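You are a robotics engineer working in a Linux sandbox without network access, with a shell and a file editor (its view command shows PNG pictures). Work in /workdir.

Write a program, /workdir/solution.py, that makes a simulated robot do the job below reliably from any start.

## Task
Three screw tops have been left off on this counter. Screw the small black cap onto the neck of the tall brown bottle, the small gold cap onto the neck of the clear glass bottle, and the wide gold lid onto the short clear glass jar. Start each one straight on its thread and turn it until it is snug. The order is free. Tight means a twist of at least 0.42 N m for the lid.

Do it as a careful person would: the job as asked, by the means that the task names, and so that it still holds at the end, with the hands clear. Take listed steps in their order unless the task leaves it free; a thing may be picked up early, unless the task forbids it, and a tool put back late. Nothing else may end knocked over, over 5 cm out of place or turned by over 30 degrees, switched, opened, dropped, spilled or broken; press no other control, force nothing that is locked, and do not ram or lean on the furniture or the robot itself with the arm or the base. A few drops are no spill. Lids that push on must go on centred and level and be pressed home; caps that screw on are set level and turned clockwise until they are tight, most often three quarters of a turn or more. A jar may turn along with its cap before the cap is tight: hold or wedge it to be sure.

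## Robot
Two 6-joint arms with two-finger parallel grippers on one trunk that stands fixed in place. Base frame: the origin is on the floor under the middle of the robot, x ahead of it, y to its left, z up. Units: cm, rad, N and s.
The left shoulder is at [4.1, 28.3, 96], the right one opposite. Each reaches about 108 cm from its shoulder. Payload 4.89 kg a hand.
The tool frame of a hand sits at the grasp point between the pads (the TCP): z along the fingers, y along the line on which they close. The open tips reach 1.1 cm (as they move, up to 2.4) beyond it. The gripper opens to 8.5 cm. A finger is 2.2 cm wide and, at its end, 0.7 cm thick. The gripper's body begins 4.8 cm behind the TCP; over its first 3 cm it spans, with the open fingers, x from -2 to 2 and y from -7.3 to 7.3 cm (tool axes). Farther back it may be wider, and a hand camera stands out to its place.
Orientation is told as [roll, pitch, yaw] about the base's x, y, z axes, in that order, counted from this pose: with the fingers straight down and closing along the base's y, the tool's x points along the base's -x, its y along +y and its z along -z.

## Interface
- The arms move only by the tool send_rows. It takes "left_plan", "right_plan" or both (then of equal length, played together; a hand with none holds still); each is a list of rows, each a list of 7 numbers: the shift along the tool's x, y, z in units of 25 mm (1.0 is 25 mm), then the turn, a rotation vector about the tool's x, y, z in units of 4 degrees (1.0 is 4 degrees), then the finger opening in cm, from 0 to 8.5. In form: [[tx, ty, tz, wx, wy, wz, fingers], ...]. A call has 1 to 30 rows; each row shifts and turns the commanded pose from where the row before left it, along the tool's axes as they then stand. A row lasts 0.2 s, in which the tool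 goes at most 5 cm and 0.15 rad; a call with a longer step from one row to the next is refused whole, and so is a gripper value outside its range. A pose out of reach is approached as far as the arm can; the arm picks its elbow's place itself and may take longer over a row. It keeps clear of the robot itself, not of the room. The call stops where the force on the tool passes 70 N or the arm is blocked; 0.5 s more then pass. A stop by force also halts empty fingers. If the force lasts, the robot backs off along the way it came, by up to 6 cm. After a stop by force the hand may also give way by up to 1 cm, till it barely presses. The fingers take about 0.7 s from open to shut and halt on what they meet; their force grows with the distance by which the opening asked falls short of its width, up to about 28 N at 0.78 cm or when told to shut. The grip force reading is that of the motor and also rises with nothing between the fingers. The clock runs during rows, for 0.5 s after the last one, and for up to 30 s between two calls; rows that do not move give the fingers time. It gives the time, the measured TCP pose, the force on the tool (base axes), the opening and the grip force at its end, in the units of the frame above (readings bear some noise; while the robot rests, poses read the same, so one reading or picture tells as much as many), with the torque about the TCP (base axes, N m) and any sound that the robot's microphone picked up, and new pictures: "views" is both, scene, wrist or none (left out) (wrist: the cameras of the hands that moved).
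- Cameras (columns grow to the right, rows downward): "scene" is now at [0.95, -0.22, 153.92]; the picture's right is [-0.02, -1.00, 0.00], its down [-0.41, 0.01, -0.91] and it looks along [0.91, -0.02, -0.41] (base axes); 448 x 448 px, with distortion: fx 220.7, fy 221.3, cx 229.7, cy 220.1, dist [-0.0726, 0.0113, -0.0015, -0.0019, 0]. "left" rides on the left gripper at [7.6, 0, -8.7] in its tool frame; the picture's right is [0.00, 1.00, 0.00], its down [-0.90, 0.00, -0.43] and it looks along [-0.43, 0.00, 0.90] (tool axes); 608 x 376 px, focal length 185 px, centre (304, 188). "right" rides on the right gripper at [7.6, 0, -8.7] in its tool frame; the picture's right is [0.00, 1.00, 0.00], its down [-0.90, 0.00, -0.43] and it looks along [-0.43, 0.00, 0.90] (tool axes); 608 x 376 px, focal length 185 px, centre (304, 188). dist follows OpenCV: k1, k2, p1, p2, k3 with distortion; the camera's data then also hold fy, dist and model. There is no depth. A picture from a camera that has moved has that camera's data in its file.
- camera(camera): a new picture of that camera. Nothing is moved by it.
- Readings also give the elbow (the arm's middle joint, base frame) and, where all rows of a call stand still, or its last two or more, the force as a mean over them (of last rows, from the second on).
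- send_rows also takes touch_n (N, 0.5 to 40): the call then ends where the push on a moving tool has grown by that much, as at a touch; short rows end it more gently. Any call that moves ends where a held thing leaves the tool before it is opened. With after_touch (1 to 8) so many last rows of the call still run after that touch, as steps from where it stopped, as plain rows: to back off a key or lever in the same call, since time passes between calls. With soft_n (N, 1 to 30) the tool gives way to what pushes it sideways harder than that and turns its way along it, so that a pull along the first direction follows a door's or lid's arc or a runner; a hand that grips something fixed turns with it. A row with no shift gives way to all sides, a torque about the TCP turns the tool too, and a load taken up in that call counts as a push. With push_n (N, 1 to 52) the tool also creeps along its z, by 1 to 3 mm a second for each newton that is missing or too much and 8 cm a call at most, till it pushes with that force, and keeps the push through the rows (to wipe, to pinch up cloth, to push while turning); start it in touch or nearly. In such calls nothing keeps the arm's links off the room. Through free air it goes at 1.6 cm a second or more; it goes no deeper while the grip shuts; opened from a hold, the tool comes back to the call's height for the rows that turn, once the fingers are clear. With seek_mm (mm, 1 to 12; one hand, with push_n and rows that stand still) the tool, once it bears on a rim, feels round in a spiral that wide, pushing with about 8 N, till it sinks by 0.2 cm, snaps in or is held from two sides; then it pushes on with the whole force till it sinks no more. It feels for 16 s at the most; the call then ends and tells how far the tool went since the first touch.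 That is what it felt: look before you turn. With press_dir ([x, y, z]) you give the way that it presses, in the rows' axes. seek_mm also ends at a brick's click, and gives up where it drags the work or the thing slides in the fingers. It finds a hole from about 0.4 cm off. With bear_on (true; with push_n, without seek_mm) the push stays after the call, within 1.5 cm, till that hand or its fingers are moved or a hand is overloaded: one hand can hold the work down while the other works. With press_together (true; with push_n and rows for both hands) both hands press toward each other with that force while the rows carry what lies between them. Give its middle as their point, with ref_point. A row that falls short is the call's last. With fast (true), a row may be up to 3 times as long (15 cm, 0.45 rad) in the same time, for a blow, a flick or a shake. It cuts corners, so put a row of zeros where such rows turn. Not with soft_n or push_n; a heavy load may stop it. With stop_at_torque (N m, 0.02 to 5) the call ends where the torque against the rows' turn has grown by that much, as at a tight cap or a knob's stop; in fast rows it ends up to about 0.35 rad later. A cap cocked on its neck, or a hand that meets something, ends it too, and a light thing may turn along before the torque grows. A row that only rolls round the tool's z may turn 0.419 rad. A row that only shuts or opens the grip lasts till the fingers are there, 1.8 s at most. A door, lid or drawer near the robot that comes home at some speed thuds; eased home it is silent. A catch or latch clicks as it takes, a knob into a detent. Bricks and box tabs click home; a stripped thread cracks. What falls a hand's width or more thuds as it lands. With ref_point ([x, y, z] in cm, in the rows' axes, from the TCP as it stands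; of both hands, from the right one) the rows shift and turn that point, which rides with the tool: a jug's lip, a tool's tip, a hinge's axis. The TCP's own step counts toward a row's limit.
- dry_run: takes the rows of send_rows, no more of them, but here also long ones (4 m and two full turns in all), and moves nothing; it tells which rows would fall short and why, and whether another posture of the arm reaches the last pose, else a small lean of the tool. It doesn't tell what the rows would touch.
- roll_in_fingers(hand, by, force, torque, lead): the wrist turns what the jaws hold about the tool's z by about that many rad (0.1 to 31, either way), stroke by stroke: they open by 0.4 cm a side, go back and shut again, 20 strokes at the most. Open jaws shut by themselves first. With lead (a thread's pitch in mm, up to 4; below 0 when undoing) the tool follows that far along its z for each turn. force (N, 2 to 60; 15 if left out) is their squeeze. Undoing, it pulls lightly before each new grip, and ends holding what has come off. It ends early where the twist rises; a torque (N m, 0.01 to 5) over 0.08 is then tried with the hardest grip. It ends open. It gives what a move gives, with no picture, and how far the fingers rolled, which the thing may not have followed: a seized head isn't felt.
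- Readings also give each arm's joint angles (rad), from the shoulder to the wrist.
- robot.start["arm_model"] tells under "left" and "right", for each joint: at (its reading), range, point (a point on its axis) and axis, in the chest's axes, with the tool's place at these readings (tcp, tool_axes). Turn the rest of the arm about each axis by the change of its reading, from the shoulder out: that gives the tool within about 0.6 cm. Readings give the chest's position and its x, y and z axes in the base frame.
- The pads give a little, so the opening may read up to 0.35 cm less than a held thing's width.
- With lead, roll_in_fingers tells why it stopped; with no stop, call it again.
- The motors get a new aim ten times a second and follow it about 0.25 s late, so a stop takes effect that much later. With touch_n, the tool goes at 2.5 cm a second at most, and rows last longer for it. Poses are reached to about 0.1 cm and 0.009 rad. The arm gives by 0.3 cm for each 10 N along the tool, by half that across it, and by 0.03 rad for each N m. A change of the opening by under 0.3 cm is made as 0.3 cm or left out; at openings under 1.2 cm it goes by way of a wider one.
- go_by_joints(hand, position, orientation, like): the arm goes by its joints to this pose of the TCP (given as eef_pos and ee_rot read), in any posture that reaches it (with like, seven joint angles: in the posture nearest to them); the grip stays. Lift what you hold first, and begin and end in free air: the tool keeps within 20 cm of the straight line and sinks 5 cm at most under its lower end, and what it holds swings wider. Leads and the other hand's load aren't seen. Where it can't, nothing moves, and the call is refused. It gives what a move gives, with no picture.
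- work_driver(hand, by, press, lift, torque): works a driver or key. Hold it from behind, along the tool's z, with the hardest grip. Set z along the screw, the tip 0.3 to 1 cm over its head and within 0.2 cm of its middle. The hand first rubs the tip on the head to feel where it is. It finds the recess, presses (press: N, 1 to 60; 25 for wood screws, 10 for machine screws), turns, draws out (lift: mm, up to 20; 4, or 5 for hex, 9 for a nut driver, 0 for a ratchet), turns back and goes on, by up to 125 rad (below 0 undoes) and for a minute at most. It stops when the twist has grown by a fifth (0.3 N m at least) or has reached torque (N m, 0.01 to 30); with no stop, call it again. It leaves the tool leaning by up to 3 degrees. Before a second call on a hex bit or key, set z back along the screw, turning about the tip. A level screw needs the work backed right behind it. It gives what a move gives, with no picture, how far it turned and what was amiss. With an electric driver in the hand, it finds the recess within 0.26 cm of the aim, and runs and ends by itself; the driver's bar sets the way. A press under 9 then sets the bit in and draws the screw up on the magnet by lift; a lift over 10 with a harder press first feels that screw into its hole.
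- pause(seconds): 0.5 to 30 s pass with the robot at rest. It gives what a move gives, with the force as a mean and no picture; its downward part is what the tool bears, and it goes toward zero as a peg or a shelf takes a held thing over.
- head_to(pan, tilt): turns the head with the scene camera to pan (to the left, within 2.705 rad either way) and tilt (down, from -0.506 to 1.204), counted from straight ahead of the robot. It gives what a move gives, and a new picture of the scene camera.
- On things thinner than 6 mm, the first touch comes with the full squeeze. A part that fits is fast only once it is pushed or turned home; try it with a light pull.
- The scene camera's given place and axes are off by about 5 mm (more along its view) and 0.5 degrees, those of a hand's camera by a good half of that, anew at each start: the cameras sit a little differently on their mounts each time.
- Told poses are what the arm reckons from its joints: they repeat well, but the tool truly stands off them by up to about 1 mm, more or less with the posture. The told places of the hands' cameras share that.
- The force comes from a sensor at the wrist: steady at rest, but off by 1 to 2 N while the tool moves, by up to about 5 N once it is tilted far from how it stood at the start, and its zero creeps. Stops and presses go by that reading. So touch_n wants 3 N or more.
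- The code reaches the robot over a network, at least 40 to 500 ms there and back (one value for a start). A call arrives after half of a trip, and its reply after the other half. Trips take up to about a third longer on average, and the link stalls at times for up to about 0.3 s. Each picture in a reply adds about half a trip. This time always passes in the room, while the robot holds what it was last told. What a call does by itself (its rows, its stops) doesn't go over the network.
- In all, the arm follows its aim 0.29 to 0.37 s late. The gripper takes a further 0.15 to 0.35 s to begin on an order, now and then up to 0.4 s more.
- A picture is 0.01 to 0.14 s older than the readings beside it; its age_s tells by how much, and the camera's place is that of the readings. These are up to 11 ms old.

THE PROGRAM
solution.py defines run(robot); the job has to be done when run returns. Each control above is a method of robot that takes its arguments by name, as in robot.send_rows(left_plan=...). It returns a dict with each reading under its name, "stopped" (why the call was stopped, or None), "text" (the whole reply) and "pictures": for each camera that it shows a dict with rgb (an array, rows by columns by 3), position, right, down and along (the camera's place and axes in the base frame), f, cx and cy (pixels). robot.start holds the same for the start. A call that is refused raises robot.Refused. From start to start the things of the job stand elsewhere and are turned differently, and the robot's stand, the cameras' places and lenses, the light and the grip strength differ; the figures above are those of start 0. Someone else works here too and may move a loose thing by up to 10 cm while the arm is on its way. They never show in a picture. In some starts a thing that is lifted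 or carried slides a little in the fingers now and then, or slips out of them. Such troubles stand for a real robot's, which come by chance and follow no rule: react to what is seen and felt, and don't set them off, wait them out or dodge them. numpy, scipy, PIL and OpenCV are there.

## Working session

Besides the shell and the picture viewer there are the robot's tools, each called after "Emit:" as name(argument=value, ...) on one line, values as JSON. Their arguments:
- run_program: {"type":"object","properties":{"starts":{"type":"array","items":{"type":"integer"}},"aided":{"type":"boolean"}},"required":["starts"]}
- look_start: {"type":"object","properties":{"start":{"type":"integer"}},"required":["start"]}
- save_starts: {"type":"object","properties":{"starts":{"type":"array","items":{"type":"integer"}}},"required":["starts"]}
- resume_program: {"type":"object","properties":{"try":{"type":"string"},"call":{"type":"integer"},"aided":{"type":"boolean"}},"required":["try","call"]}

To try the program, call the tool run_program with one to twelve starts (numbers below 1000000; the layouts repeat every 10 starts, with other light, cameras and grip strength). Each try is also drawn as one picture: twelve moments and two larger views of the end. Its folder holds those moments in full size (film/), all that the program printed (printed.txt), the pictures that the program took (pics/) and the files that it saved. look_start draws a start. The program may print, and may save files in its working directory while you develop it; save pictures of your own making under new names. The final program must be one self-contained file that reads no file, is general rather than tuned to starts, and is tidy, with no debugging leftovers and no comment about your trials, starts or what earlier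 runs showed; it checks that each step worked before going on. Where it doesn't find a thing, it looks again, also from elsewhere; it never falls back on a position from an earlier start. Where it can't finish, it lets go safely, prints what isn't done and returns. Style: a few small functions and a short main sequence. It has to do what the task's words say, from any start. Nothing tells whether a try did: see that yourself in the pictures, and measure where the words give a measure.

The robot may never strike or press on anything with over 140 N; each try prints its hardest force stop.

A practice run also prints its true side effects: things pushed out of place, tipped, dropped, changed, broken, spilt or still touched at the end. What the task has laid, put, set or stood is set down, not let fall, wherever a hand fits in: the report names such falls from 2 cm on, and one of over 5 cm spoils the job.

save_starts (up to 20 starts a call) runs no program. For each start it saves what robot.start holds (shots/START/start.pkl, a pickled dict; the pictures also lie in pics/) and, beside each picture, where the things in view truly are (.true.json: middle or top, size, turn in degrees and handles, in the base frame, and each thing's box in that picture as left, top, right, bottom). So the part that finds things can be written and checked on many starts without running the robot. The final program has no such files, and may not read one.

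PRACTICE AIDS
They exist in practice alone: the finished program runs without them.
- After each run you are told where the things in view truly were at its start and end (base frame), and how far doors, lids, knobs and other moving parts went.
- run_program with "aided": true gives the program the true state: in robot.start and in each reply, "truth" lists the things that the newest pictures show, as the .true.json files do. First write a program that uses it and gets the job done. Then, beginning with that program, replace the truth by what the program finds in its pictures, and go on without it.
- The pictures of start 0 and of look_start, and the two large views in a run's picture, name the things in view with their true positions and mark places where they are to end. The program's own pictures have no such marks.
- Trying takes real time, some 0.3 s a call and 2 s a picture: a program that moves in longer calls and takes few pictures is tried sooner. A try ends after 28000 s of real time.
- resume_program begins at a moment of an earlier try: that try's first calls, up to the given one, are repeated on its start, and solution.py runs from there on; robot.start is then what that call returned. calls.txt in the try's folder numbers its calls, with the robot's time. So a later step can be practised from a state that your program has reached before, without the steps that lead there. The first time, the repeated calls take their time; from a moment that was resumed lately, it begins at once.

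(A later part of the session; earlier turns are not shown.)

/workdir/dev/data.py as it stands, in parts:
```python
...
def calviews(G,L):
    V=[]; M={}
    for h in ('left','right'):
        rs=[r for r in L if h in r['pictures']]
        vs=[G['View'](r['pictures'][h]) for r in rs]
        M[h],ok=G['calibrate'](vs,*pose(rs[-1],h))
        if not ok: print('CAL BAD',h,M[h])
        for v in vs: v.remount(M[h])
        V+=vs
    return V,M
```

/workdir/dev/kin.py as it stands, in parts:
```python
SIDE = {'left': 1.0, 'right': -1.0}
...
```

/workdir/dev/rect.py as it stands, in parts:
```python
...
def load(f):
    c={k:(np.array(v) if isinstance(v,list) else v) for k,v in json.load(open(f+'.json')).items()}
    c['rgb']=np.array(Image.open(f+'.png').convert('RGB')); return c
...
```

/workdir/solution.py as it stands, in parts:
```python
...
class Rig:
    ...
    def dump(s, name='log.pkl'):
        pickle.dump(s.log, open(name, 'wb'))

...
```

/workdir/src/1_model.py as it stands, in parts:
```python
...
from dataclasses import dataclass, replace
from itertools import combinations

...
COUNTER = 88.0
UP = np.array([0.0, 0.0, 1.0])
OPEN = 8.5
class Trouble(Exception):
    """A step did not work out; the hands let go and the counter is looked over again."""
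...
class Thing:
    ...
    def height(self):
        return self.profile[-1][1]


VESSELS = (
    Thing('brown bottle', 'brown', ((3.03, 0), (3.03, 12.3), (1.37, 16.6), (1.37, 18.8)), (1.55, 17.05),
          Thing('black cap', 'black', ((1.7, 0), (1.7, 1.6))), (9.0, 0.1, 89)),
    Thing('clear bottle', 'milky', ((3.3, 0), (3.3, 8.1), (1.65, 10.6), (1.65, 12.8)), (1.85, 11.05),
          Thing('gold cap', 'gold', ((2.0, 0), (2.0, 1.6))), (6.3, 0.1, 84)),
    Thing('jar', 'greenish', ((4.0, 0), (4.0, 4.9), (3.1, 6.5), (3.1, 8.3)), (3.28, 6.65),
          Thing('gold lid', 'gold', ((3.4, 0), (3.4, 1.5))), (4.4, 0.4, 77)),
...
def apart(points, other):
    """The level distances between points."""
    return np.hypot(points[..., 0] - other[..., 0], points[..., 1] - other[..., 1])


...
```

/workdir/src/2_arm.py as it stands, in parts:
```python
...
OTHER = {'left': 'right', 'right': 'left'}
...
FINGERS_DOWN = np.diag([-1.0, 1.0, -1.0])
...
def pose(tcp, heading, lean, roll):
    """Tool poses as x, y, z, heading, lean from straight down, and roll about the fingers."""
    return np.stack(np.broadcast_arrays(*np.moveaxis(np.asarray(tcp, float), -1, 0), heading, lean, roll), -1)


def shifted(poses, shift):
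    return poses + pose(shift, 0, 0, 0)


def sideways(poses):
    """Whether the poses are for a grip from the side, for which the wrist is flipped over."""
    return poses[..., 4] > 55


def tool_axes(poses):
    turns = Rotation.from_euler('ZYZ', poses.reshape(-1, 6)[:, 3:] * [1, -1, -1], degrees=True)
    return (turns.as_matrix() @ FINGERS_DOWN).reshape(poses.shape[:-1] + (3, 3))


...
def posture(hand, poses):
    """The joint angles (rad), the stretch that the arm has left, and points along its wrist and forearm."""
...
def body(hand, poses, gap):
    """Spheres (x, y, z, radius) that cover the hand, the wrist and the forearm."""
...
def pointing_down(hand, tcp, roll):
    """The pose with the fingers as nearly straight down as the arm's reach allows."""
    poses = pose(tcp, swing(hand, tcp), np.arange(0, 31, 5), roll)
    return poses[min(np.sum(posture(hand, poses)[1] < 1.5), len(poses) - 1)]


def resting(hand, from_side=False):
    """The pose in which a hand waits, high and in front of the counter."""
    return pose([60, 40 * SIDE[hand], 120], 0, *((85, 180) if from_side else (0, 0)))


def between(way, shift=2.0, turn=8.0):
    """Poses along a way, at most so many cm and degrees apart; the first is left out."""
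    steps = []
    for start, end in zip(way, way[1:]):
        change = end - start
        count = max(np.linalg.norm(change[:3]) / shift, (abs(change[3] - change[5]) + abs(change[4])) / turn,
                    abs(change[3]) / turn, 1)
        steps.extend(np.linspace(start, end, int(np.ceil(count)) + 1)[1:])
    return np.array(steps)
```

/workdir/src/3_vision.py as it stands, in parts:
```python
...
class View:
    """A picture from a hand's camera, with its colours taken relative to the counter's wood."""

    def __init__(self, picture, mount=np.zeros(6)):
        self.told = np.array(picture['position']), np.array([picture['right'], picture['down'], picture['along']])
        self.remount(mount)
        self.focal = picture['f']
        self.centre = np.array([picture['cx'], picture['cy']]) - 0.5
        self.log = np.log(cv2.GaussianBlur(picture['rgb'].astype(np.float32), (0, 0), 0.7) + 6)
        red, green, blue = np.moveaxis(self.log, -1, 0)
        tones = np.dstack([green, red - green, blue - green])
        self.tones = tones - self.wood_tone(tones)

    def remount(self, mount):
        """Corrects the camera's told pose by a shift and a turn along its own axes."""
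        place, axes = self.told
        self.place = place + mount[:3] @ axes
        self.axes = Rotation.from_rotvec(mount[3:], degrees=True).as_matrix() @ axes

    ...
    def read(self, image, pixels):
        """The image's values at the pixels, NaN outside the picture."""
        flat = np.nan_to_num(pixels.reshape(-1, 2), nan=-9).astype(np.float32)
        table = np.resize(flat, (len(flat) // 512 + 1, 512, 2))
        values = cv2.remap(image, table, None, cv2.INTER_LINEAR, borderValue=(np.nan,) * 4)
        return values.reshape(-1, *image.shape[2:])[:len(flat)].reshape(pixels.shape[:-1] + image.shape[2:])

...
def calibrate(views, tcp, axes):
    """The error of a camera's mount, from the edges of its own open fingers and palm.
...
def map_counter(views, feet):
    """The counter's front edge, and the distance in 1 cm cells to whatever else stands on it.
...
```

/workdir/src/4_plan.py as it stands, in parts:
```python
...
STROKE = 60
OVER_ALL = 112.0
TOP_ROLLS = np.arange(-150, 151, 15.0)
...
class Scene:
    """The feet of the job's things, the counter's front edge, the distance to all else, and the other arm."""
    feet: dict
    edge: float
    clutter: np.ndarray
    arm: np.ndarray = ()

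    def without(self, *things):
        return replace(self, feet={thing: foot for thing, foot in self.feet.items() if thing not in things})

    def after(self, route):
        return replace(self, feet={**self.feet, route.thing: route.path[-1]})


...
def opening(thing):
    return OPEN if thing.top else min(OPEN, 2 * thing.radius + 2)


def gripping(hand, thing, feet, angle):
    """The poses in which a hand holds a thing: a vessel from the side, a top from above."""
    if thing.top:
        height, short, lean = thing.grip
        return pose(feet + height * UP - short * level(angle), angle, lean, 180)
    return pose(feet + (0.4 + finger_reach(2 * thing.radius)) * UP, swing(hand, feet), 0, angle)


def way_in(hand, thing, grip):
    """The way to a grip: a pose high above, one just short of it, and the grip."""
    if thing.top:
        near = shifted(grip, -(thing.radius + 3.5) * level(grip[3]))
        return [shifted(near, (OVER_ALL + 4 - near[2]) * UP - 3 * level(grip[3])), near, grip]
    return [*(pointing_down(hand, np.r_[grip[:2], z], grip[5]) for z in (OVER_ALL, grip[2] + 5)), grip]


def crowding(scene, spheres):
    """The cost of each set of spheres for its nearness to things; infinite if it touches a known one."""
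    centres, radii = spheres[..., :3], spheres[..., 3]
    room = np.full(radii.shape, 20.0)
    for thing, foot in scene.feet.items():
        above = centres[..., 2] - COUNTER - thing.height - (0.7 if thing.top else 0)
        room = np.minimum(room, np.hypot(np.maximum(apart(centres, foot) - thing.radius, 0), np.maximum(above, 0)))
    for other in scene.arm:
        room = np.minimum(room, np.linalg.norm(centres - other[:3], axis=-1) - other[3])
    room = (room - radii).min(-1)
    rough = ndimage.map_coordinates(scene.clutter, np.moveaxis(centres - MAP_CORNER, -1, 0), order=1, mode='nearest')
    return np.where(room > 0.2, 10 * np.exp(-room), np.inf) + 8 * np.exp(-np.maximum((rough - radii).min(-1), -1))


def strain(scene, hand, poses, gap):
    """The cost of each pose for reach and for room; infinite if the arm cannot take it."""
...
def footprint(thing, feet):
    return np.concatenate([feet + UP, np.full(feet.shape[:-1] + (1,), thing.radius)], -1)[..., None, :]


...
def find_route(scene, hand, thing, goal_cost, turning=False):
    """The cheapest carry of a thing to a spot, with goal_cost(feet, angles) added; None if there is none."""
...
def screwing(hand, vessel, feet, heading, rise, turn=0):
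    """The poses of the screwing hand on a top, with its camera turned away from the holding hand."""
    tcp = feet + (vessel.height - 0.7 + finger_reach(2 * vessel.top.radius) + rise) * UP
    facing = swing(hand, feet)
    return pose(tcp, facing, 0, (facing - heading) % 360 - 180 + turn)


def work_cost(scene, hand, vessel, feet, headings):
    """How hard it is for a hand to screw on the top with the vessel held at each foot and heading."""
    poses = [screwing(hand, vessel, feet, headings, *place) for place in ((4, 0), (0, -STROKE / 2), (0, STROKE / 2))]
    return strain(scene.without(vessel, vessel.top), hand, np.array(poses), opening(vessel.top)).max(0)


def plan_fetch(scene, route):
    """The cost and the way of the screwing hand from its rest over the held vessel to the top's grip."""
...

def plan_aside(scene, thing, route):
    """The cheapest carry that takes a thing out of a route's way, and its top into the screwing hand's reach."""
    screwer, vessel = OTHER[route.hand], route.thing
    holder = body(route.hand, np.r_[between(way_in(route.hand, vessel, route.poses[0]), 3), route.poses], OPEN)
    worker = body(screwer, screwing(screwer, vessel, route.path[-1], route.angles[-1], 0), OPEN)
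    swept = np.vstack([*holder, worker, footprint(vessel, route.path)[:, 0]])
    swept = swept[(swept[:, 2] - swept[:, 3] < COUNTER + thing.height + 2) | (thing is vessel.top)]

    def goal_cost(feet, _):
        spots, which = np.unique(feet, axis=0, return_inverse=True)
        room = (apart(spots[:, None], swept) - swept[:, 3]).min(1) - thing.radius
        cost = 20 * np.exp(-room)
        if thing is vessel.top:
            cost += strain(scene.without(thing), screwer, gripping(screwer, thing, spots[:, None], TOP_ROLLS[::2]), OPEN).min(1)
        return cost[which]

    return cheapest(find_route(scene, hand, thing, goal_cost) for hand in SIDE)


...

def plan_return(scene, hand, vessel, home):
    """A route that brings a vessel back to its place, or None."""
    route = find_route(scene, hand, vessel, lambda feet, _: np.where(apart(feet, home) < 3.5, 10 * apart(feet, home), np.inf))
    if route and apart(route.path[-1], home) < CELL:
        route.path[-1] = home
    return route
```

```bash
cd /workdir && python - <<'E'
s=open('src/4_plan.py').read()
def rep(a,b):
    global s
    assert s.count(a)==1,(s.count(a),a)
    s=s.replace(a,b)
rep('''    room = np.full(radii.shape, 20.0)
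    for thing, foot in scene.feet.items():
        above = centres[..., 2] - COUNTER - thing.height - (0.7 if thing.top else 0)
        room = np.minimum(room, np.hypot(np.maximum(apart(centres, foot) - thing.radius, 0), np.maximum(above, 0)))
    for other in scene.arm:
        room = np.minimum(room, np.linalg.norm(centres - other[:3], axis=-1) - other[3])
    room = (room - radii).min(-1)
    rough = ndimage.map_coordinates(scene.clutter, np.moveaxis(centres - MAP_CORNER, -1, 0), order=1, mode='nearest')
    return np.where(room > 0.2, 10 * np.exp(-room), np.inf) + 8 * np.exp(-np.maximum((rough - radii).min(-1), -1))
''','''
    def penalty(distances, weight):
        room = (distances - radii).min(-1)
        return np.where(room > 0.3, weight * np.exp(-room), np.inf)

    rough = ndimage.map_coordinates(scene.clutter, np.moveaxis(centres - MAP_CORNER, -1, 0), order=1, mode='nearest')
    cost = 8 * np.exp(-np.maximum((rough - radii).min(-1), -1))
    for thing, foot in scene.feet.items():
        above = centres[..., 2] - COUNTER - thing.height - (0.7 if thing.top else 0)
        beside = apart(centres, foot) - thing.radius
        cost += penalty(np.hypot(np.maximum(beside, 0), np.maximum(above, 0)), 10 if thing.top else 3)
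    if scene.arm is not None:
        cost += penalty((np.linalg.norm(centres[..., None, :] - scene.arm[:, :3], axis=-1) - scene.arm[:, 3]).min(-1), 10)
    return cost
''')
rep("arm: np.ndarray = ()","arm: np.ndarray = None")
i=s.index("def plan_aside"); j=s.index("def plan_return")
s=s[:i]+'''def pick_cost(scene, hand, top, feet):
    """How hard it is for a hand to pick up a top from each foot."""
    spots, which = np.unique(feet, axis=0, return_inverse=True)
    poses = gripping(hand, top, spots[:, None], TOP_ROLLS[::2])
    return strain(scene.without(top), hand, poses, opening(top)).min(1)[which]


def plan_aside(scene, thing, route):
    """The cheapest carry that takes a thing out of the way of a job's route and of its screwing hand."""
    screwer, vessel = OTHER[route.hand], route.thing
    holder = body(route.hand, np.r_[between(way_in(route.hand, vessel, route.poses[0]), 3), route.poses], OPEN)
    worker = body(screwer, screwing(screwer, vessel, route.path[-1], route.angles[-1], 0), OPEN)
    swept = np.vstack([*holder, worker, footprint(vessel, route.path)[:, 0]])
    swept = swept[swept[:, 2] - swept[:, 3] < COUNTER + thing.height + 1]
    at_work = replace(scene.after(route), arm=holder[-1])

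    def goal_cost(feet, _):
        spots, which = np.unique(feet, axis=0, return_inverse=True)
        cost = 20 * np.exp(thing.radius - (apart(spots[:, None], swept) - swept[:, 3]).min(1))[which]
        return cost + pick_cost(at_work, screwer, thing, feet) if thing is vessel.top else cost

    return cheapest(find_route(scene, hand, thing, goal_cost) for hand in SIDE)


def cheapest(plans):
    return min(filter(None, plans), key=lambda plan: plan.cost, default=None)


@dataclass(frozen=True)
class Job:
    """The carries that clear the way, and the vessel's own route to where its top is screwed on."""
    clearing: list
    route: Route
    cost: float


def plan_job(scene, vessel, holder, aside, limit):
    """A job on a vessel with this hand holding it and these things carried aside; None if over the limit.

    A top beyond the screwing hand's reach is first passed to it by the other hand.
    """
    screwer, top, free = OTHER[holder], vessel.top, scene.without(*aside)
    passed = top in scene.feet and posture(screwer, gripping(screwer, top, scene.feet[top], 0))[1] < 1
    cost = sum(10 if thing.top else 4 for thing in aside) + 4 * passed
    if cost > limit or passed and top not in aside:
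        return None
    route = find_route(free, holder, vessel, lambda *ends: work_cost(free, screwer, vessel, *ends), True)
    if not route:
        return None
    clearing, cost = [], cost + route.cost
    for thing in aside:
        for passing in (True, False)[not (passed and thing is top):]:
            carry = cost < limit and (plan_aside(scene, thing, route) if not passing else find_route(
                scene, holder, top, lambda feet, _: pick_cost(scene, screwer, top, feet)))
            if not carry:
                return None
            scene, cost = scene.after(carry), cost + carry.cost
            clearing.append(carry)
    if top in scene.feet:
        cost += plan_fetch(scene, route)[0]
    return Job(clearing, route, cost) if cost < limit else None


def choose_job(scene, vessels):
    """The easiest job on any of the vessels; other things are carried aside only where it takes that."""
    best = None
    for count, enough in enumerate((12, 22, 40, 0)):
        for vessel, holder in product(vessels, SIDE):
            for aside in combinations(scene.without(vessel).feet, count):
                best = plan_job(scene, vessel, holder, aside, best.cost if best else 120) or best
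        if best and best.cost < enough:
            break
    return best


'''+s[j:]
open('src/4_plan.py','w').write(s)
E
sed -i 's/^from itertools import combinations/from itertools import combinations, product/' src/1_model.py
cd dev; export OMP_NUM_THREADS=1 OPENBLAS_NUM_THREADS=1; (python plans.py 01234 > a.txt 2>&1 &  python plans.py 56789 > b.txt 2>&1; wait); cat a.txt b.txt
```

```text
layout 0
   15.5 [10s] l clear bottle a=-35/-35 [ 82. -15.]->[ 82. -15.] n=1 c=0.4 fetch 1.2 roll -150 z 106 wr -135  
        first r gold cap a=-45/-45 [ 82. -23.]->[ 80. -29.] n=5 c=9.9
   21.9 [5s] r brown bottle a=15/30 [95. 10.]->[80. 10.] n=14 c=8.3 fetch 6.7 roll 135 z 112 wr 136  
        first l gold lid a=30/30 [81.  3.]->[81. -2.] n=4 c=2.9
   32.7 [4s] l jar a=-15/-25 [84. 29.]->[80. -1.] n=23 c=6.6 fetch 6.4 roll -90 z 101 wr -135  
        first r gold lid a=105/105 [81. -2.]->[88. -6.] n=6 c=15.8
layout 1
   1.8 [1s] l clear bottle a=-35/-35 [ 83. -18.]->[ 82. -16.] n=2 c=0.6 fetch 1.3 roll -135 z 106 wr -136  
   27.8 [25s] r jar a=45/45 [79. 26.]->[79. 26.] n=1 c=1.5 fetch 9.7 roll -105 z 112 wr 133  
        first l gold lid a=-105/-105 [81. -2.]->[86.  4.] n=6 c=12.6
   17.7 [3s] r brown bottle a=25/35 [92. 12.]->[79. 12.] n=12 c=3.9 fetch 3.0 roll -90 z 112 wr 133  
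        first l black cap a=30/30 [82. 13.]->[78. -4.] n=12 c=6.7
layout 2
   2.2 [1s] l clear bottle a=-35/-35 [ 81. -13.]->[ 81. -13.] n=1 c=0.3 fetch 1.8 roll -135 z 106 wr -133  
   25.0 [15s] r brown bottle a=20/30 [97.  2.]->[79.  9.] n=15 c=10.5 fetch 6.0 roll 150 z 112 wr 135  
        first l gold lid a=15/15 [81.  3.]->[90. 15.] n=9 c=4.6
   42.1 [6s] l jar a=-20/-25 [86. 28.]->[80.  1.] n=20 c=5.7 fetch 6.7 roll -75 z 101 wr -134  
        first l gold lid a=-75/-75 [90. 15.]->[80.  3.] n=10 c=3.9
        first r gold lid a=105/105 [80.  3.]->[88. -6.] n=7 c=17.8
layout 3
   1.8 [1s] l clear bottle a=-35/-35 [ 80. -11.]->[ 80. -11.] n=1 c=0.6 fetch 1.2 roll -150 z 106 wr -132  
   15.6 [6s] r jar a=45/45 [78. 30.]->[80. 28.] n=2 c=6.0 fetch 2.0 roll 150 z 101 wr 135  
        first l gold lid a=45/45 [81.  3.]->[87. 12.] n=7 c=3.5
   28.0 [3s] r brown bottle a=25/30 [102.   0.]->[79.  9.] n=17 c=9.3 fetch 7.1 roll 135 z 112 wr 136  
        first r clear bottle a=10/10 [ 80. -11.]->[ 83. -23.] n=9 c=1.6
   return r clear bottle a=10/10 [ 83. -23.]->[ 80. -11.] n=9 c=1.5
layout 4
   4.6 [1s] l clear bottle a=-30/-40 [ 86. -21.]->[ 79. -22.] n=8 c=3.3 fetch 1.4 roll -120 z 106 wr -135  
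   12.9 [5s] r brown bottle a=35/35 [72. 18.]->[73. 18.] n=2 c=4.0 fetch 8.9 roll -135 z 112 wr 136  
   22.9 [5s] l jar a=-10/-20 [83. 20.]->[76.  5.] n=13 c=4.5 fetch 1.5 roll -120 z 101 wr -135  
        first r brown bottle a=25/25 [72. 18.]->[91.  7.] n=17 c=6.9
   return r brown bottle a=30/30 [91.  7.]->[72. 18.] n=17 c=17.6
layout 5
   19.0 [12s] l jar a=-10/-30 [86. 19.]->[81. -8.] n=23 c=11.1 fetch 1.4 roll -150 z 101 wr -135  
        first r gold lid a=90/90 [81. -7.]->[ 81. -22.] n=11 c=2.5
   19.7 [4s] r brown bottle a=30/30 [99.  3.]->[80.  9.] n=14 c=5.8 fetch 3.1 roll -90 z 112 wr 135  
        first l black cap a=-120/-120 [82.  8.]->[78. -7.] n=11 c=6.8
   44.2 [5s] r clear bottle a=5/30 [ 79. -42.]->[80.  7.] n=39 c=9.3 fetch 2.8 roll 30 z 106 wr 134  
        first r gold cap a=150/150 [ 82. -33.]->[79. -6.] n=19 c=5.9
        first l gold cap a=-15/-15 [79. -6.]->[78. 21.] n=19 c=18.3
layout 6
   3.0 [1s] l clear bottle a=-40/-40 [ 82. -22.]->[ 84. -22.] n=2 c=1.4 fetch 1.6 roll -150 z 106 wr -135  
   36.9 [9s] r brown bottle a=30/35 [ 97. -14.]->[83. 16.] n=22 c=10.6 fetch 2.5 roll 90 z 112 wr 136  
        first r clear bottle a=0/0 [ 82. -22.]->[ 85. -36.] n=11 c=2.3
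        first l black cap a=-30/-30 [87.  8.]->[82. 28.] n=14 c=7.5
   18.7 [2s] l jar a=-15/-30 [94. 18.]->[84. -7.] n=21 c=7.5 fetch 2.6 roll -150 z 112 wr -135  
        first r gold lid a=0/0 [86. -7.]->[ 84. -20.] n=10 c=4.6
   return r clear bottle a=0/0 [ 85. -36.]->[ 82. -22.] n=11 c=4.1
layout 7
   1.5 [2s] l clear bottle a=-35/-35 [ 80. -14.]->[ 80. -14.] n=1 c=0.5 fetch 1.0 roll -150 z 106 wr -134  
   18.0 [10s] r brown bottle a=20/25 [88.  9.]->[75.  3.] n=11 c=4.6 fetch 3.4 roll 135 z 112 wr 135  
        first r gold lid a=90/90 [76. -2.]->[84. -5.] n=6 c=6.0
   10.7 [1s] l jar a=-15/-25 [82. 22.]->[76.  1.] n=17 c=5.5 fetch 5.2 roll -90 z 101 wr -132  
layout 8
   1.9 [1s] l clear bottle a=-35/-35 [ 83. -15.]->[ 82. -16.] n=2 c=0.7 fetch 1.3 roll -135 z 106 wr -136  
   17.4 [6s] r jar a=40/40 [84. 25.]->[82. 23.] n=2 c=3.8 fetch 3.5 roll 15 z 112 wr 136  
        first l gold lid a=30/30 [81. -2.]->[87.  7.] n=7 c=6.1
   28.6 [6s] r brown bottle a=30/30 [96. -9.]->[79.  9.] n=13 c=4.9 fetch 2.9 roll -90 z 112 wr 135  
        first r clear bottle a=5/5 [ 83. -15.]->[ 83. -31.] n=12 c=1.8
        first l black cap a=-90/-90 [82. 13.]->[88. 14.] n=5 c=4.9
   return r clear bottle a=5/5 [ 83. -31.]->[ 83. -15.] n=12 c=1.8
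layout 9
   11.3 [2s] l clear bottle a=0/-35 [91. -7.]->[ 82. -15.] n=12 c=10.1 fetch 1.2 roll -150 z 106 wr -135  
   20.9 [8s] r jar a=40/40 [84. 24.]->[82. 23.] n=2 c=3.6 fetch 4.7 roll 15 z 112 wr 136  
        first l gold lid a=30/30 [81. -2.]->[86.  7.] n=7 c=8.6
   23.2 [6s] r brown bottle a=15/30 [97.  8.]->[79.  9.] n=16 c=8.0 fetch 3.3 roll -90 z 112 wr 135  
        first l black cap a=-60/-60 [82. 13.]->[78. -6.] n=14 c=7.9
```

```bash
cd /workdir && python - <<'E'
s=open('src/4_plan.py').read()
def rep(a,b):
    global s
    assert s.count(a)==1,(s.count(a),a)
    s=s.replace(a,b)
rep('''        above = centres[..., 2] - COUNTER - thing.height - (0.7 if thing.top else 0)
        beside = apart(centres, foot) - thing.radius
        cost += penalty(np.hypot(np.maximum(beside, 0), np.maximum(above, 0)), 10 if thing.top else 3)
''','''        beside, above = apart(centres, foot), centres[..., 2] - COUNTER
        distances = [np.hypot(np.maximum(beside - radius, 0), np.maximum(above - height, 0)) for radius, height in thing.columns]
        cost += penalty(np.min(distances, 0), 10 if thing.top else 3)
''')
rep('''    return strain(scene.without(vessel, vessel.top), hand, np.array(poses), opening(vessel.top)).max(0)
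''','''    cost = strain(scene.without(vessel, vessel.top), hand, np.array(poses), opening(vessel.top)).max(0)
    return cost + 3 * np.exp(vessel.radius + 5.5 - apart(feet, scene.feet[vessel.top])) if vessel.top in scene.feet else cost
''')
open('src/4_plan.py','w').write(s)
s=open('src/1_model.py').read()
rep('''        return self.profile[-1][1]
''','''        return self.profile[-1][1]

    @property
    def columns(self):
        """Upright cylinders (radius, height) that hold the thing, a vessel with its top on."""
        if not self.top:
            return [(self.radius, self.height)]
        return [(self.radius, (self.profile[1][1] + self.profile[2][1]) / 2), (self.top.radius, self.height + 0.7)]
''')
open('src/1_model.py','w').write(s)
s=open('src/2_arm.py').read()
rep('''        count = max(np.linalg.norm(change[:3]) / shift, (abs(change[3] - change[5]) + abs(change[4])) / turn,
                    abs(change[3]) / turn, 1)
''','''        count = max(np.linalg.norm(change[:3]) / shift, np.abs(change[3:]).sum() / turn, 1)
''')
open('src/2_arm.py','w').write(s)
E
cat > src/5_move.py <<'E'


# ---------------------------------------------------------------- moving

class Arm:
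    """One arm, with the pose and the opening that it was last told, and the thing that it holds."""

    def __init__(self, robot, hand):
        self.robot, self.hand = robot, hand
        self.gap, self.load, self.mount = OPEN, None, None
        self.go_by_joints(resting(hand))

    def read(self, name):
        return np.array(self.reply[f'{self.hand}_{name}'])

    def measured(self):
        return self.read('eef_pos'), Rotation.from_euler('xyz', self.read('ee_rot')).as_matrix() @ FINGERS_DOWN

    def go_by_joints(self, goal):
        orientation = Rotation.from_matrix(tool_axes(goal) @ FINGERS_DOWN).as_euler('xyz')
        self.reply = self.robot.go_by_joints(hand=self.hand, position=goal[:3].tolist(), orientation=orientation.tolist(),
                                             like=posture(self.hand, goal)[0].tolist())
        self.pose, self.aim = goal, self.measured()

    def send(self, steps, **options):
        """Sends one row for each pose; tells whether they all ran without a stop."""
        rows, aim = [], self.aim
        for step in steps:
            (tcp, axes), aim = aim, (step[:3], tool_axes(step))
            turn = Rotation.from_matrix(axes.T @ aim[1]).as_rotvec(degrees=True)
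            rows.append(np.r_[(aim[0] - tcp) @ axes / 2.5, turn / 4, self.gap].tolist())
        self.reply = self.robot.send_rows(**{f'{self.hand}_plan': rows}, views='none', **options)
        tcp, axes = self.measured()
        if self.reply['stopped'] or 'push_n' in options or np.linalg.norm(tcp - aim[0]) > 1:
            errors = np.linalg.norm(steps[:, :3] - tcp, axis=1) + 10 * np.linalg.norm(tool_axes(steps) - axes, axis=(1, 2))
            self.pose, self.aim = np.r_[tcp, steps[errors.argmin(), 3:]], (tcp, axes)
            return False
        self.pose, self.aim = steps[-1], aim
        return True

    def follow(self, way, pace, turn=7, **options):
        """Goes along the poses at so many cm and degrees a row; tells whether it got there."""
        steps = between([self.pose, *way], pace, turn)
        arrived = all(self.send(steps[i:i + 30], **options) for i in range(0, len(steps), 30))
        if self.load and not self.grips(self.load):
            lost, self.load = self.load, None
            raise Trouble(f'The {lost.name} slipped from the {self.hand} hand.')
        return arrived

    def move(self, *way, pace=4.0):
        if not self.follow(way, pace):
            raise Trouble(f"The {self.hand} arm was held up: {self.reply['stopped']}")

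    def touches(self, goal, force=5):
        """Creeps to a pose; tells whether it was stopped by a touch, twice at the same place."""
        last = np.inf
        while not self.follow([goal], 0.5, touch_n=force):
            if np.linalg.norm(self.pose[:3] - last) < 0.15:
                return True
            last = self.pose[:3]
        return False

    def creep(self, goal):
        if self.touches(goal, 8):
            raise Trouble(f'The {self.hand} hand met something on its way.')

    def grips(self, thing):
        return abs(self.read('finger_gap') + 0.1 - 2 * thing.radius) < 0.3

    def open(self, gap):
        self.gap, self.load = gap, None
        self.send(self.pose[None])

    def shut(self, thing):
        self.gap = 0
        self.send(self.pose[None])
        if not self.grips(thing):
            self.open(opening(thing))
            raise Trouble(f'The {self.hand} hand missed the {thing.name}.')
        self.load = thing

    def look(self):
        self.reply = self.robot.camera(camera=self.hand)
        return View(self.reply['pictures'][self.hand], self.mount)

    def rest(self, from_side=False):
        """From above the things, goes to wait in front of the counter with the wrist as wanted."""
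        self.gap = OPEN
        self.move(resting(self.hand, sideways(self.pose)))
        if sideways(self.pose) != from_side:
            self.go_by_joints(resting(self.hand, from_side))
E
cat > src/6_job.py <<'E'


# ---------------------------------------------------------------- the steps of the job

LIFT = 1.0
TIGHT = 0.56
LOOKOUTS = (((71, 38, 118), 0, 25), ((71, 13, 118), 0, 25), ((80, 26, 122), -15, 20))


def survey(arms, tight):
    """Looks the counter over with both hands' cameras."""
    views = []
    for arm in arms.values():
        arm.rest()
        side, taken = SIDE[arm.hand], []
        for (x, y, z), heading, lean in LOOKOUTS:
            arm.move(pose([x, y * side, z], heading * side, lean, 0))
            taken.append(arm.look())
        if arm.mount is None:
            arm.mount, _ = calibrate(taken, *arm.measured())
        for view in taken:
            view.remount(arm.mount)
        views += taken
        arm.rest()
    feet = find_things(views, tight)
    return Scene(feet, *map_counter(views, feet))


def take(arm, scene, thing, angle):
    """From above the things, closes the hand on one, looking again on the way; gives its foot."""
    foot = scene.feet[thing]
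    capped = thing.top and thing.top not in scene.feet

    def way():
        return way_in(arm.hand, thing, gripping(arm.hand, thing, foot, angle))

    arm.gap = opening(thing)
    if thing.top or arm.pose[2] > OVER_ALL or apart(arm.pose, foot) > 1:
        arm.move(way()[0])
    foot = find_again(arm.look(), thing, foot, capped)
    if thing.top:
        arm.move((way()[0] + way()[1]) / 2)
        foot = find_again(arm.look(), thing, foot, capped)
    arm.creep(way()[1])
    foot = find_again(arm.look(), thing, foot, capped)
    arm.move(way()[1])
    arm.creep(way()[2])
    arm.shut(thing)
    return foot


def carry(arm, poses):
    """Carries what the hand holds low over the counter, sets it down and lets go."""
    thing = arm.load
    if len(poses) > 1:
        arm.move(*shifted(np.array([arm.pose, *poses[1:]]), LIFT * UP), pace=1.6)
        arm.touches(shifted(poses[-1], -1.2 * UP))
    arm.open(opening(thing))
    arm.move(poses[-1])


def leave(arm, thing):
    """Takes the open hand away from a thing and up."""
    arm.move(*way_in(arm.hand, thing, arm.pose)[1::-1], pace=3)


def move_thing(arms, scene, route):
    arm = arms[route.hand]
    arm.rest(bool(route.thing.top))
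    take(arm, scene, route.thing, route.angles[0])
    carry(arm, route.poses)
    leave(arm, route.thing)
    arm.rest(bool(route.thing.top))


def set_on(arm, vessel, foot, heading):
    """Lowers the held top on to the neck, lets it find the thread, and lets go."""
    seat = screwing(arm.hand, vessel, foot, heading, 0.2)
    arm.move(shifted(seat, 2.2 * UP))
    arm.look()
    arm.touches(shifted(seat, -1.0 * UP), 4)
    note('touch', arm.pose[2] - seat[2])
    arm.send(np.array([arm.pose] * 3), push_n=8, seek_mm=5)
    note('seek', arm.pose[:3] - seat[:3], arm.reply['stopped'])
    arm.open(opening(vessel.top))
    arm.move(screwing(arm.hand, vessel, foot, heading, 4))


def tighten(arm, vessel, foot, heading):
    """Turns the top clockwise, stroke by stroke, until its twist shows that it is tight."""
    start, end = (screwing(arm.hand, vessel, foot, heading, 0, turn) for turn in (-STROKE / 2, STROKE / 2))
    gap, turned, free = 2 * vessel.top.radius + 1, 0, True
    arm.move(shifted(start, 4 * UP))
    arm.creep(start)
    while free and turned < 720:
        arm.shut(vessel.top)
        free = arm.follow([end], 1, 4, stop_at_torque=0.2)
        turned += arm.pose[5] - start[5]
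        note('stroke', turned, arm.read('ft_torque'), arm.read('wrist_force'))
        arm.open(gap)
        arm.move(start)
    zero, twist = arm.read('ft_torque')[2], 0
    arm.shut(vessel.top)
    while twist < TIGHT and arm.pose[5] < end[5]:
        arm.move(arm.pose + [0, 0, 0, 0, 0, np.clip((TIGHT - twist) / 0.03, 1.5, 8)])
        twist = arm.read('ft_torque')[2] - zero
        note('fine', arm.pose[5] - start[5], twist)
    arm.open(opening(vessel.top))
    arm.move(screwing(arm.hand, vessel, foot, heading, 4))


def do_job(arms, scene, job):
    for route in job.clearing:
        move_thing(arms, scene, route)
        scene = scene.after(route)
    route, vessel, heading = job.route, job.route.thing, job.route.angles[-1]
    holder, screwer = arms[route.hand], arms[OTHER[route.hand]]
    screwer.rest()
    holder.rest(True)
    route.path[0] = take(holder, scene, vessel, route.angles[0])
    carry(holder, route.poses)
    holder.shut(vessel)
    _, way = plan_fetch(scene, route)
    screwer.move(*way[1:3], screwing(screwer.hand, vessel, route.path[-1], heading, 4))
    foot = find_again(screwer.look(), vessel, route.path[-1], False)
    screwer.move(*way[2:4])
    take(screwer, scene, vessel.top, way[-1][5])
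    screwer.look()
    screwer.move(*way[4:1:-1], pace=2.5)
    set_on(screwer, vessel, foot, heading)
    find_again(screwer.look(), vessel, foot, True)
    tighten(screwer, vessel, foot, heading)
    find_again(screwer.look(), vessel, foot, True)
    screwer.move(way[1])
    screwer.rest()
    carry(holder, route.poses[::-1])
    leave(holder, vessel)
    holder.rest(True)


def run(robot):
    arms = {hand: Arm(robot, hand) for hand in SIDE}
    homes, tight = {}, set()
    for _ in range(8):
        try:
            scene = survey(arms, tight)
            homes = homes or scene.feet
            if len(tight) < len(VESSELS):
                job = choose_job(scene, [vessel for vessel in VESSELS if vessel not in tight])
                note('job', job)
                do_job(arms, scene, job)
                tight.add(job.route.thing)
                continue
            away = [vessel for vessel in VESSELS if apart(scene.feet[vessel], homes[vessel]) > 3]
            if not away:
                break
            move_thing(arms, scene, cheapest(plan_return(scene, hand, vessel, homes[vessel]) for hand in SIDE for vessel in away))
        except Trouble as trouble:
            note(trouble)
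            for arm in arms.values():
                arm.look()
            break
E
python - <<'E'
s=open('/workdir/src/3_vision.py').read()
s=s.replace("def __init__(self, picture, mount=np.zeros(6)):","def __init__(self, picture, mount):").replace("        self.remount(mount)\n        self.focal","        self.remount(np.zeros(6) if mount is None else mount)\n        self.focal")
open('/workdir/src/3_vision.py','w').write(s)
s=open('/workdir/dev/data.py').read()
s=s.replace("G['View'](r['pictures'][h])","G['View'](r['pictures'][h],None)")
open('/workdir/dev/data.py','w').write(s)
E
cat > dev/wrap.py <<'E'


# ================= dev wrapper (not part of the final program)
import pickle, traceback, sys
np.set_printoptions(precision=2, suppress=True, linewidth=220)
SIZE = {6.2: 'brown bottle', 6.6: 'clear bottle', 8.0: 'jar', 3.4: 'black cap', 4.0: 'gold cap', 6.8: 'gold lid'}
THINGS_ = {t.name: t for v in VESSELS for t in (v, v.top)}
LOG, TRUE, NOTES, CLOCK = [], {}, [], [0]


def note(*a):
    a = [f'{x.cost:.0f} ' + '; '.join(f"{r.hand} {r.thing.name} a={r.angles[0]:.0f}/{r.angles[-1]:.0f} {r.path[0][:2].round(0)}->{r.path[-1][:2].round(0)}" for r in [*x.clearing, x.route])
         if isinstance(x, Job) else round(float(x), 2) if isinstance(x, float) else x for x in a]
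    NOTES.append(f'[{CLOCK[0]:.0f} #{len(LOG)}] ' + ' '.join(map(str, a)))


class Spy:
    def __init__(self, robot):
        self.robot, self.start = robot, robot.start
    def __getattr__(self, name):
        if name == 'Refused':
            return self.robot.Refused
        def call(**kw):
            r = getattr(self.robot, name)(**kw)
            CLOCK[0] = r.get('clock', CLOCK[0])
            seen = {}
            for t in r.get('truth', []):
                if t['name'] in ('lid', 'almond oil bottle', 'gift bottle', 'empty salt jar') and r.get('pictures'):
                    seen[SIZE[t['size'][0]]] = np.array([*t['centre'][:2], t['foot_top_z'][0], t['tilt'], t['yaw']])
            TRUE.update(seen)
            if r.get('stopped') and 'as much as was asked' not in r['stopped'] and 'torque grew' not in r['stopped'] and 'seek_mm' not in kw:
                note('STOP', name, r['stopped'])
            extra = [l for l in r['text'].split('\n') if l and not l.startswith(('left', 'right', 'chest', 'head pan', 'clock', 'stopped in'))]
            if extra and not r.get('pictures'): note('TEXT', extra)
            if r.get('pictures'):
                pics = {k: {**p, 'rgb': cv2.imencode('.png', p['rgb'])[1]} for k, p in r['pictures'].items()}
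                LOG.append({**{k: v for k, v in r.items() if k not in ('truth', 'text')}, 'pictures': pics, 'true': dict(TRUE), 'seen': list(seen),
                            'from': [f.name for f in traceback.extract_stack()[-5:-2]], 'ctx': {a.hand: (a.load and a.load.name, a.pose.copy(), a.mount) for a in ARMS}})
                for a in ARMS:
                    if a.load and a.load.name in seen and a.hand in r['pictures']:
                        note('held', a.load.name, (seen[a.load.name][:3] - a.measured()[0]) @ a.measured()[1], 'tilt', seen[a.load.name][3])
            return r
        return call


ARMS = []
_init = Arm.__init__
def init(self, *a):
    _init(self, *a); ARMS.append(self)
Arm.__init__ = init
E
cat > dev/cheat.py <<'E'


def find_things(views, tight):
    return {THINGS_[n]: np.r_[t[:2], COUNTER] for n, t in TRUE.items() if t[2] < COUNTER + 1}

def find_again(view, thing, foot, capped):
    t = TRUE[thing.name]
    LOG[-1]['ask'] = (thing.name, foot.copy(), bool(capped))
    if capped: note('capped', thing.name, t, TRUE[thing.top.name] - [*t[:3], 0, 0])
    if apart(t, foot) > 1.5: raise Trouble(f'{thing.name} moved by {t[:2] - foot[:2]}')
    return np.r_[t[:2], COUNTER]
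E
cat > dev/tail.py <<'E'


_run = run
def run(robot):
    try:
        _run(Spy(robot))
    except Exception:
        note('CRASH', traceback.format_exc())
        print(traceback.format_exc()[-600:])
    finally:
        open('notes.txt', 'w').write('\n'.join(NOTES) + '\n')
        pickle.dump(LOG, open('log.pkl', 'wb'))
E
cat > build.sh <<'E'
#!/bin/sh
# build.sh [dev parts...]
cd /workdir; cat src/*.py > solution.py; for p in "$@"; do cat dev/$p.py >> solution.py; done; python -m py_compile solution.py && wc -l solution.py
E
chmod +x build.sh; ./build.sh wrap cheat tail; python -c "
import solution; from scipy import sparse; print(sparse.csgraph)"
```

```text
961 solution.py
```

Emit:
run_program(starts=[30], aided=true)

```text
start 30: the program ran to its end; ended at 10 s after 9 calls; force stops 0; side effects: none; picture: runs/010_start30/film.png
truly, at the start (base frame, cm): almond oil bottle middle [94.7, 9.5, 97.4], turned 118.0 degrees; gift bottle middle [82.1, -14.8, 94.4], turned -129.0 degrees; empty salt jar middle [84.3, 29.4, 92.1], turned -104.0 degrees
truly, at the end (base frame, cm): almond oil bottle middle [94.7, 9.5, 97.4], turned 118.0 degrees; gift bottle middle [82.1, -14.8, 94.4], turned -129.0 degrees; empty salt jar middle [84.3, 29.4, 92.1], turned -104.0 degrees; lid middle [82.0, 18.0, 88.8], turned 0.0 degrees; sample dish middle [103.0, 32.0, 90.6], turned 0.0 degrees; lid middle [81.0, 3.0, 88.7], turned 0.0 degrees; lid middle [82.0, -23.0, 88.8], turned 0.0 degrees; salt scoop middle [82.0, 52.0, 90.1], turned -90.0 degrees; stirring stick middle [80.0, -62.0, 88.4], turned -90.0 degrees
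))
    ~~~~^^^^^^^^^^^^
  File "solution.py", line 872, in run
    scene = survey(arms, tight)
  File "solution.py", line 746, in survey
    arm.mount, _ = calibrate(taken, *arm.measured())
                                     ~~~~~~~~~~~~^^
  File "solution.py", line 652, in measured
    return self.read('eef_pos'), Rotation.from_euler('xyz', self.read('ee_rot')).as_matrix() @ FINGERS_DOWN
           ~~~~~~~~~^^^^^^^^^^^
  File "solution.py", line 649, in read
    return np.array(self.reply[f'{self.hand}_{name}'])
                    ~~~~~~~~~~^^^^^^^^^^^^^^^^^^^^^^^
KeyError: 'left_eef_pos'
```

```bash
cd /workdir && python - <<'E'
s=open('src/5_move.py').read()
s=s.replace("def send(self, steps, **options):","def send(self, steps, views='none', **options):").replace("rows}, views='none', **options)","rows}, views=views, **options)")
s=s.replace("        self.reply = self.robot.camera(camera=self.hand)\n","        self.send(self.pose[None], 'wrist')\n")
open('src/5_move.py','w').write(s)
E
./build.sh wrap cheat tail
```

```text
961 solution.py
```

Emit:
run_program(starts=[30], aided=true)

```text
start 30: the program ran to its end; ended at 659 s after 313 calls; force stops 0; side effects: none; picture: runs/011_start30/film.png
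truly, at the start (base frame, cm): almond oil bottle middle [94.7, 9.5, 97.4], turned 118.0 degrees; gift bottle middle [82.1, -14.8, 94.4], turned -129.0 degrees; empty salt jar middle [84.3, 29.4, 92.1], turned -104.0 degrees
truly, at the end (base frame, cm): almond oil bottle middle [94.4, 9.5, 97.4], turned 113.0 degrees; gift bottle middle [82.2, -14.7, 94.4], turned -130.0 degrees; empty salt jar middle [84.7, 29.3, 92.1], turned -104.0 degrees; lid middle [84.7, 29.3, 95.9], turned 120.0 degrees; lid middle [82.2, -14.7, 100.4], turned 104.0 degrees; salt scoop middle [82.0, 52.0, 90.1], turned -90.0 degrees; stirring stick middle [80.0, -62.0, 88.4], turned -90.0 degrees
truly, parts that move: lotion keg pump slides from 0 (shut) to 25 (open) mm: -0 at the start, -0 to -0 on the way, -0 at the end; essence drawer slides from 0 (shut) to 360 (open) mm: 0 at the start, 0 to 0 on the way, 0 at the end; mould drawer slides from 0 (shut) to 360 (open) mm: 0 at the start, 0 to 0 on the way, 0 at the end
```

```bash
cd /workdir; cut -c1-250 runs/011_start30/notes.txt
```

```text
[27 #6] job 3 left clear bottle a=-35/-35 [ 82. -15.]->[ 81. -12.]
[86 #13] held gold cap [ 0.07 -0.13  2.48] tilt 0.0
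[91 #14] held gold cap [ 0.03 -0.1   2.44] tilt 0.0
[94 #14] touch -0.21
[112 #14] TEXT ['the right tool went since the first touch: [-0.37, 0.34, 0.06]']
[112 #14] seek [-0.44  0.29 -0.15] None
[116 #15] capped clear bottle [  80.6  -11.8   88.     2.  -130. ] [-0.1  0.1 11.8  2.   6. ]
[126 #15] stroke 60.0 [ 0.12 -0.42  0.06] [ 1.1 -2.6  0. ]
[136 #15] stroke 120.0 [ 0.11 -0.44  0.05] [ 1.9 -2.   0.6]
[145 #15] stroke 180.0 [ 0.06 -0.35  0.06] [ 1.7 -2.7  0.7]
[155 #15] stroke 240.0 [ 0.16 -0.44  0.05] [ 1.2 -3.7  0.9]
[162 #15] stroke 252.0 [ 0.09  0.02 -0.32] [ 0.6 -0.2  0.5]
[167 #15] fine 8.0 0.48
[168 #15] fine 10.67 0.54
[169 #15] fine 12.17 0.56
[173 #16] capped clear bottle [  80.6  -11.6   88.     1.  -130. ] [  0.    0.1  11.6   1.  104. ]
[219 #22] job 17 left gold lid a=30/30 [81.  3.]->[80. -3.]; right brown bottle a=15/30 [95. 10.]->[80.  8.]
[320 #31] held black cap [0.1  0.01 2.66] tilt 0.0
[326 #32] held black cap [ 0.18 -0.05  2.67] tilt 0.0
[330 #32] touch -0.06
[348 #32] TEXT ['the left tool went since the first touch: [0.12, 0.51, 0.04]']
[348 #32] seek [ 0.06  0.45 -0.02] None
[352 #33] capped brown bottle [ 79.8   8.2  88.    1.  135. ] [ 0.1  0.1 17.8  1.  -4. ]
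[362 #33] stroke 60.0 [-0.58 -0.57  0.04] [ 3.1 -3.3  1. ]
[372 #33] stroke 120.0 [-0.56 -0.36  0.02] [ 2.2 -3.6 -0.1]
[382 #33] stroke 180.0 [-0.69 -0.38  0.04] [ 2.3 -3.2  0. ]
[392 #33] stroke 240.0 [-0.62 -0.46  0.04] [ 1.8 -3.9  1.4]
[401 #33] stroke 252.0 [-0.07 -0.07 -0.32] [-0.8  0.4  0.5]
[406 #33] fine 8.0 0.45
[408 #33] fine 11.67 0.57
[411 #34] capped brown bottle [ 79.7   8.2  88.    0.  135. ] [ 0.1  0.  17.6  0.  95. ]
[460 #40] job 30 left jar a=-15/-20 [84. 29.]->[78.  5.]
[522 #47] held gold lid [ 0.13 -0.06  2.07] tilt 1.0
[526 #48] held gold lid [ 0.15 -0.1   2.09] tilt 1.0
[530 #48] touch -0.02
[548 #48] TEXT ['the right tool went since the first touch: [0.0, -0.37, -0.01]']
[548 #48] seek [-0.23 -0.34 -0.06] None
[552 #49] capped jar [  78.4    5.4   88.     0.  -109. ] [ 0.   0.   7.4  0.  11. ]
[562 #49] stroke 60.0 [0.06 0.02 0.07] [0.2 2.1 0.3]
[572 #49] stroke 120.0 [0.03 0.02 0.07] [0.3 2.6 0.3]
[582 #49] stroke 180.0 [0.11 0.01 0.06] [0.2 2.5 0.3]
[592 #49] stroke 240.0 [0.   0.01 0.06] [-0.6  1.   2.4]
[599 #49] stroke 248.0 [ 0.09  0.05 -0.3 ] [0.  0.5 0.2]
[605 #49] fine 8.0 0.48
[606 #49] fine 10.67 0.55
[607 #49] fine 12.17 0.6
[610 #50] capped jar [  78.4    5.3   88.     0.  -110. ] [  0.    0.    7.2   0.  114. ]
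```

```bash
cd /workdir && python - <<'E'
def rep(a,b):
    global s
    assert s.count(a)==1,(s.count(a),a)
    s=s.replace(a,b)
s=open('src/5_move.py').read()
rep("self.gap, self.load, self.mount = OPEN, None, None","self.gap, self.load, self.trail, self.mount = OPEN, None, [], None")
rep('''        if self.load and not self.grips(self.load):
''','''        self.trail += [*way] if arrived else [self.pose]
        if self.load and not self.grips(self.load):
''')
rep("        self.load = thing\n","        self.load, self.trail = thing, [self.pose]\n")
rep('''    def move(self, *way, pace=4.0):
        if not self.follow(way, pace):''','''    def move(self, *way, pace=4.5, turn=8):
        if not self.follow(way, pace, turn):''')
rep("def follow(self, way, pace, turn=7, **options):","def follow(self, way, pace, turn=8, **options):")
open('src/5_move.py','w').write(s)
s=open('src/6_job.py').read()
rep('''    arm.send(np.array([arm.pose] * 3), push_n=8, seek_mm=5)
    note('seek', arm.pose[:3] - seat[:3], arm.reply['stopped'])
''','''    if arm.pose[2] - seat[2] > 0.3:
        arm.send(np.array([arm.pose] * 3), push_n=8, seek_mm=5)
        note('seek', arm.pose[:3] - seat[:3], arm.reply['stopped'])
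''')
rep("arm.follow([end], 1, 4, stop_at_torque=0.2)","arm.follow([end], 1, 7, stop_at_torque=0.2)")
rep('''        arm.open(gap)
        arm.move(start)
''','''        arm.open(gap)
        arm.move(start)
''')
rep('''            note(trouble)
            for arm in arms.values():
                arm.look()
            break
''','''            note('TROUBLE', trouble)
            for arm in sorted(arms.values(), key=lambda arm: sideways(arm.pose)):
                arm.look()
                note('true', {k: v for k, v in TRUE.items()})
                withdraw(arm)
''')
rep('''def move_thing(''','''def withdraw(arm):
    """Sets down what the hand holds, lets go and takes the hand up and back."""
    if arm.load:
        if arm.pose[2] > arm.trail[0][2] + 2:
            arm.move(*arm.trail[:0:-1], shifted(arm.trail[0], LIFT * UP))
        arm.touches(shifted(arm.pose, -(LIFT + 1.2) * UP))
    arm.open(OPEN if sideways(arm.pose) or not arm.load and not arm.gap else arm.gap or opening(arm.load))
    if sideways(arm.pose) and arm.pose[2] < OVER_ALL:
        arm.move(*way_in(arm.hand, VESSELS[-1], arm.pose)[1::-1], pace=3)
    elif arm.pose[2] < OVER_ALL + 4:
        arm.move(*(pointing_down(arm.hand, np.r_[arm.pose[:2], z], arm.pose[5]) for z in (arm.pose[2] + 4, max(arm.pose[2] + 4, OVER_ALL + 2))))
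    arm.rest(sideways(arm.pose))


def move_thing(''')
rep('''    if thing.top or arm.pose[2] > OVER_ALL or apart(arm.pose, foot) > 1:
''','''    if apart(arm.pose, foot) > 1:
''')
open('src/6_job.py','w').write(s)
E
./build.sh wrap cheat tail
```

```text
978 solution.py
```

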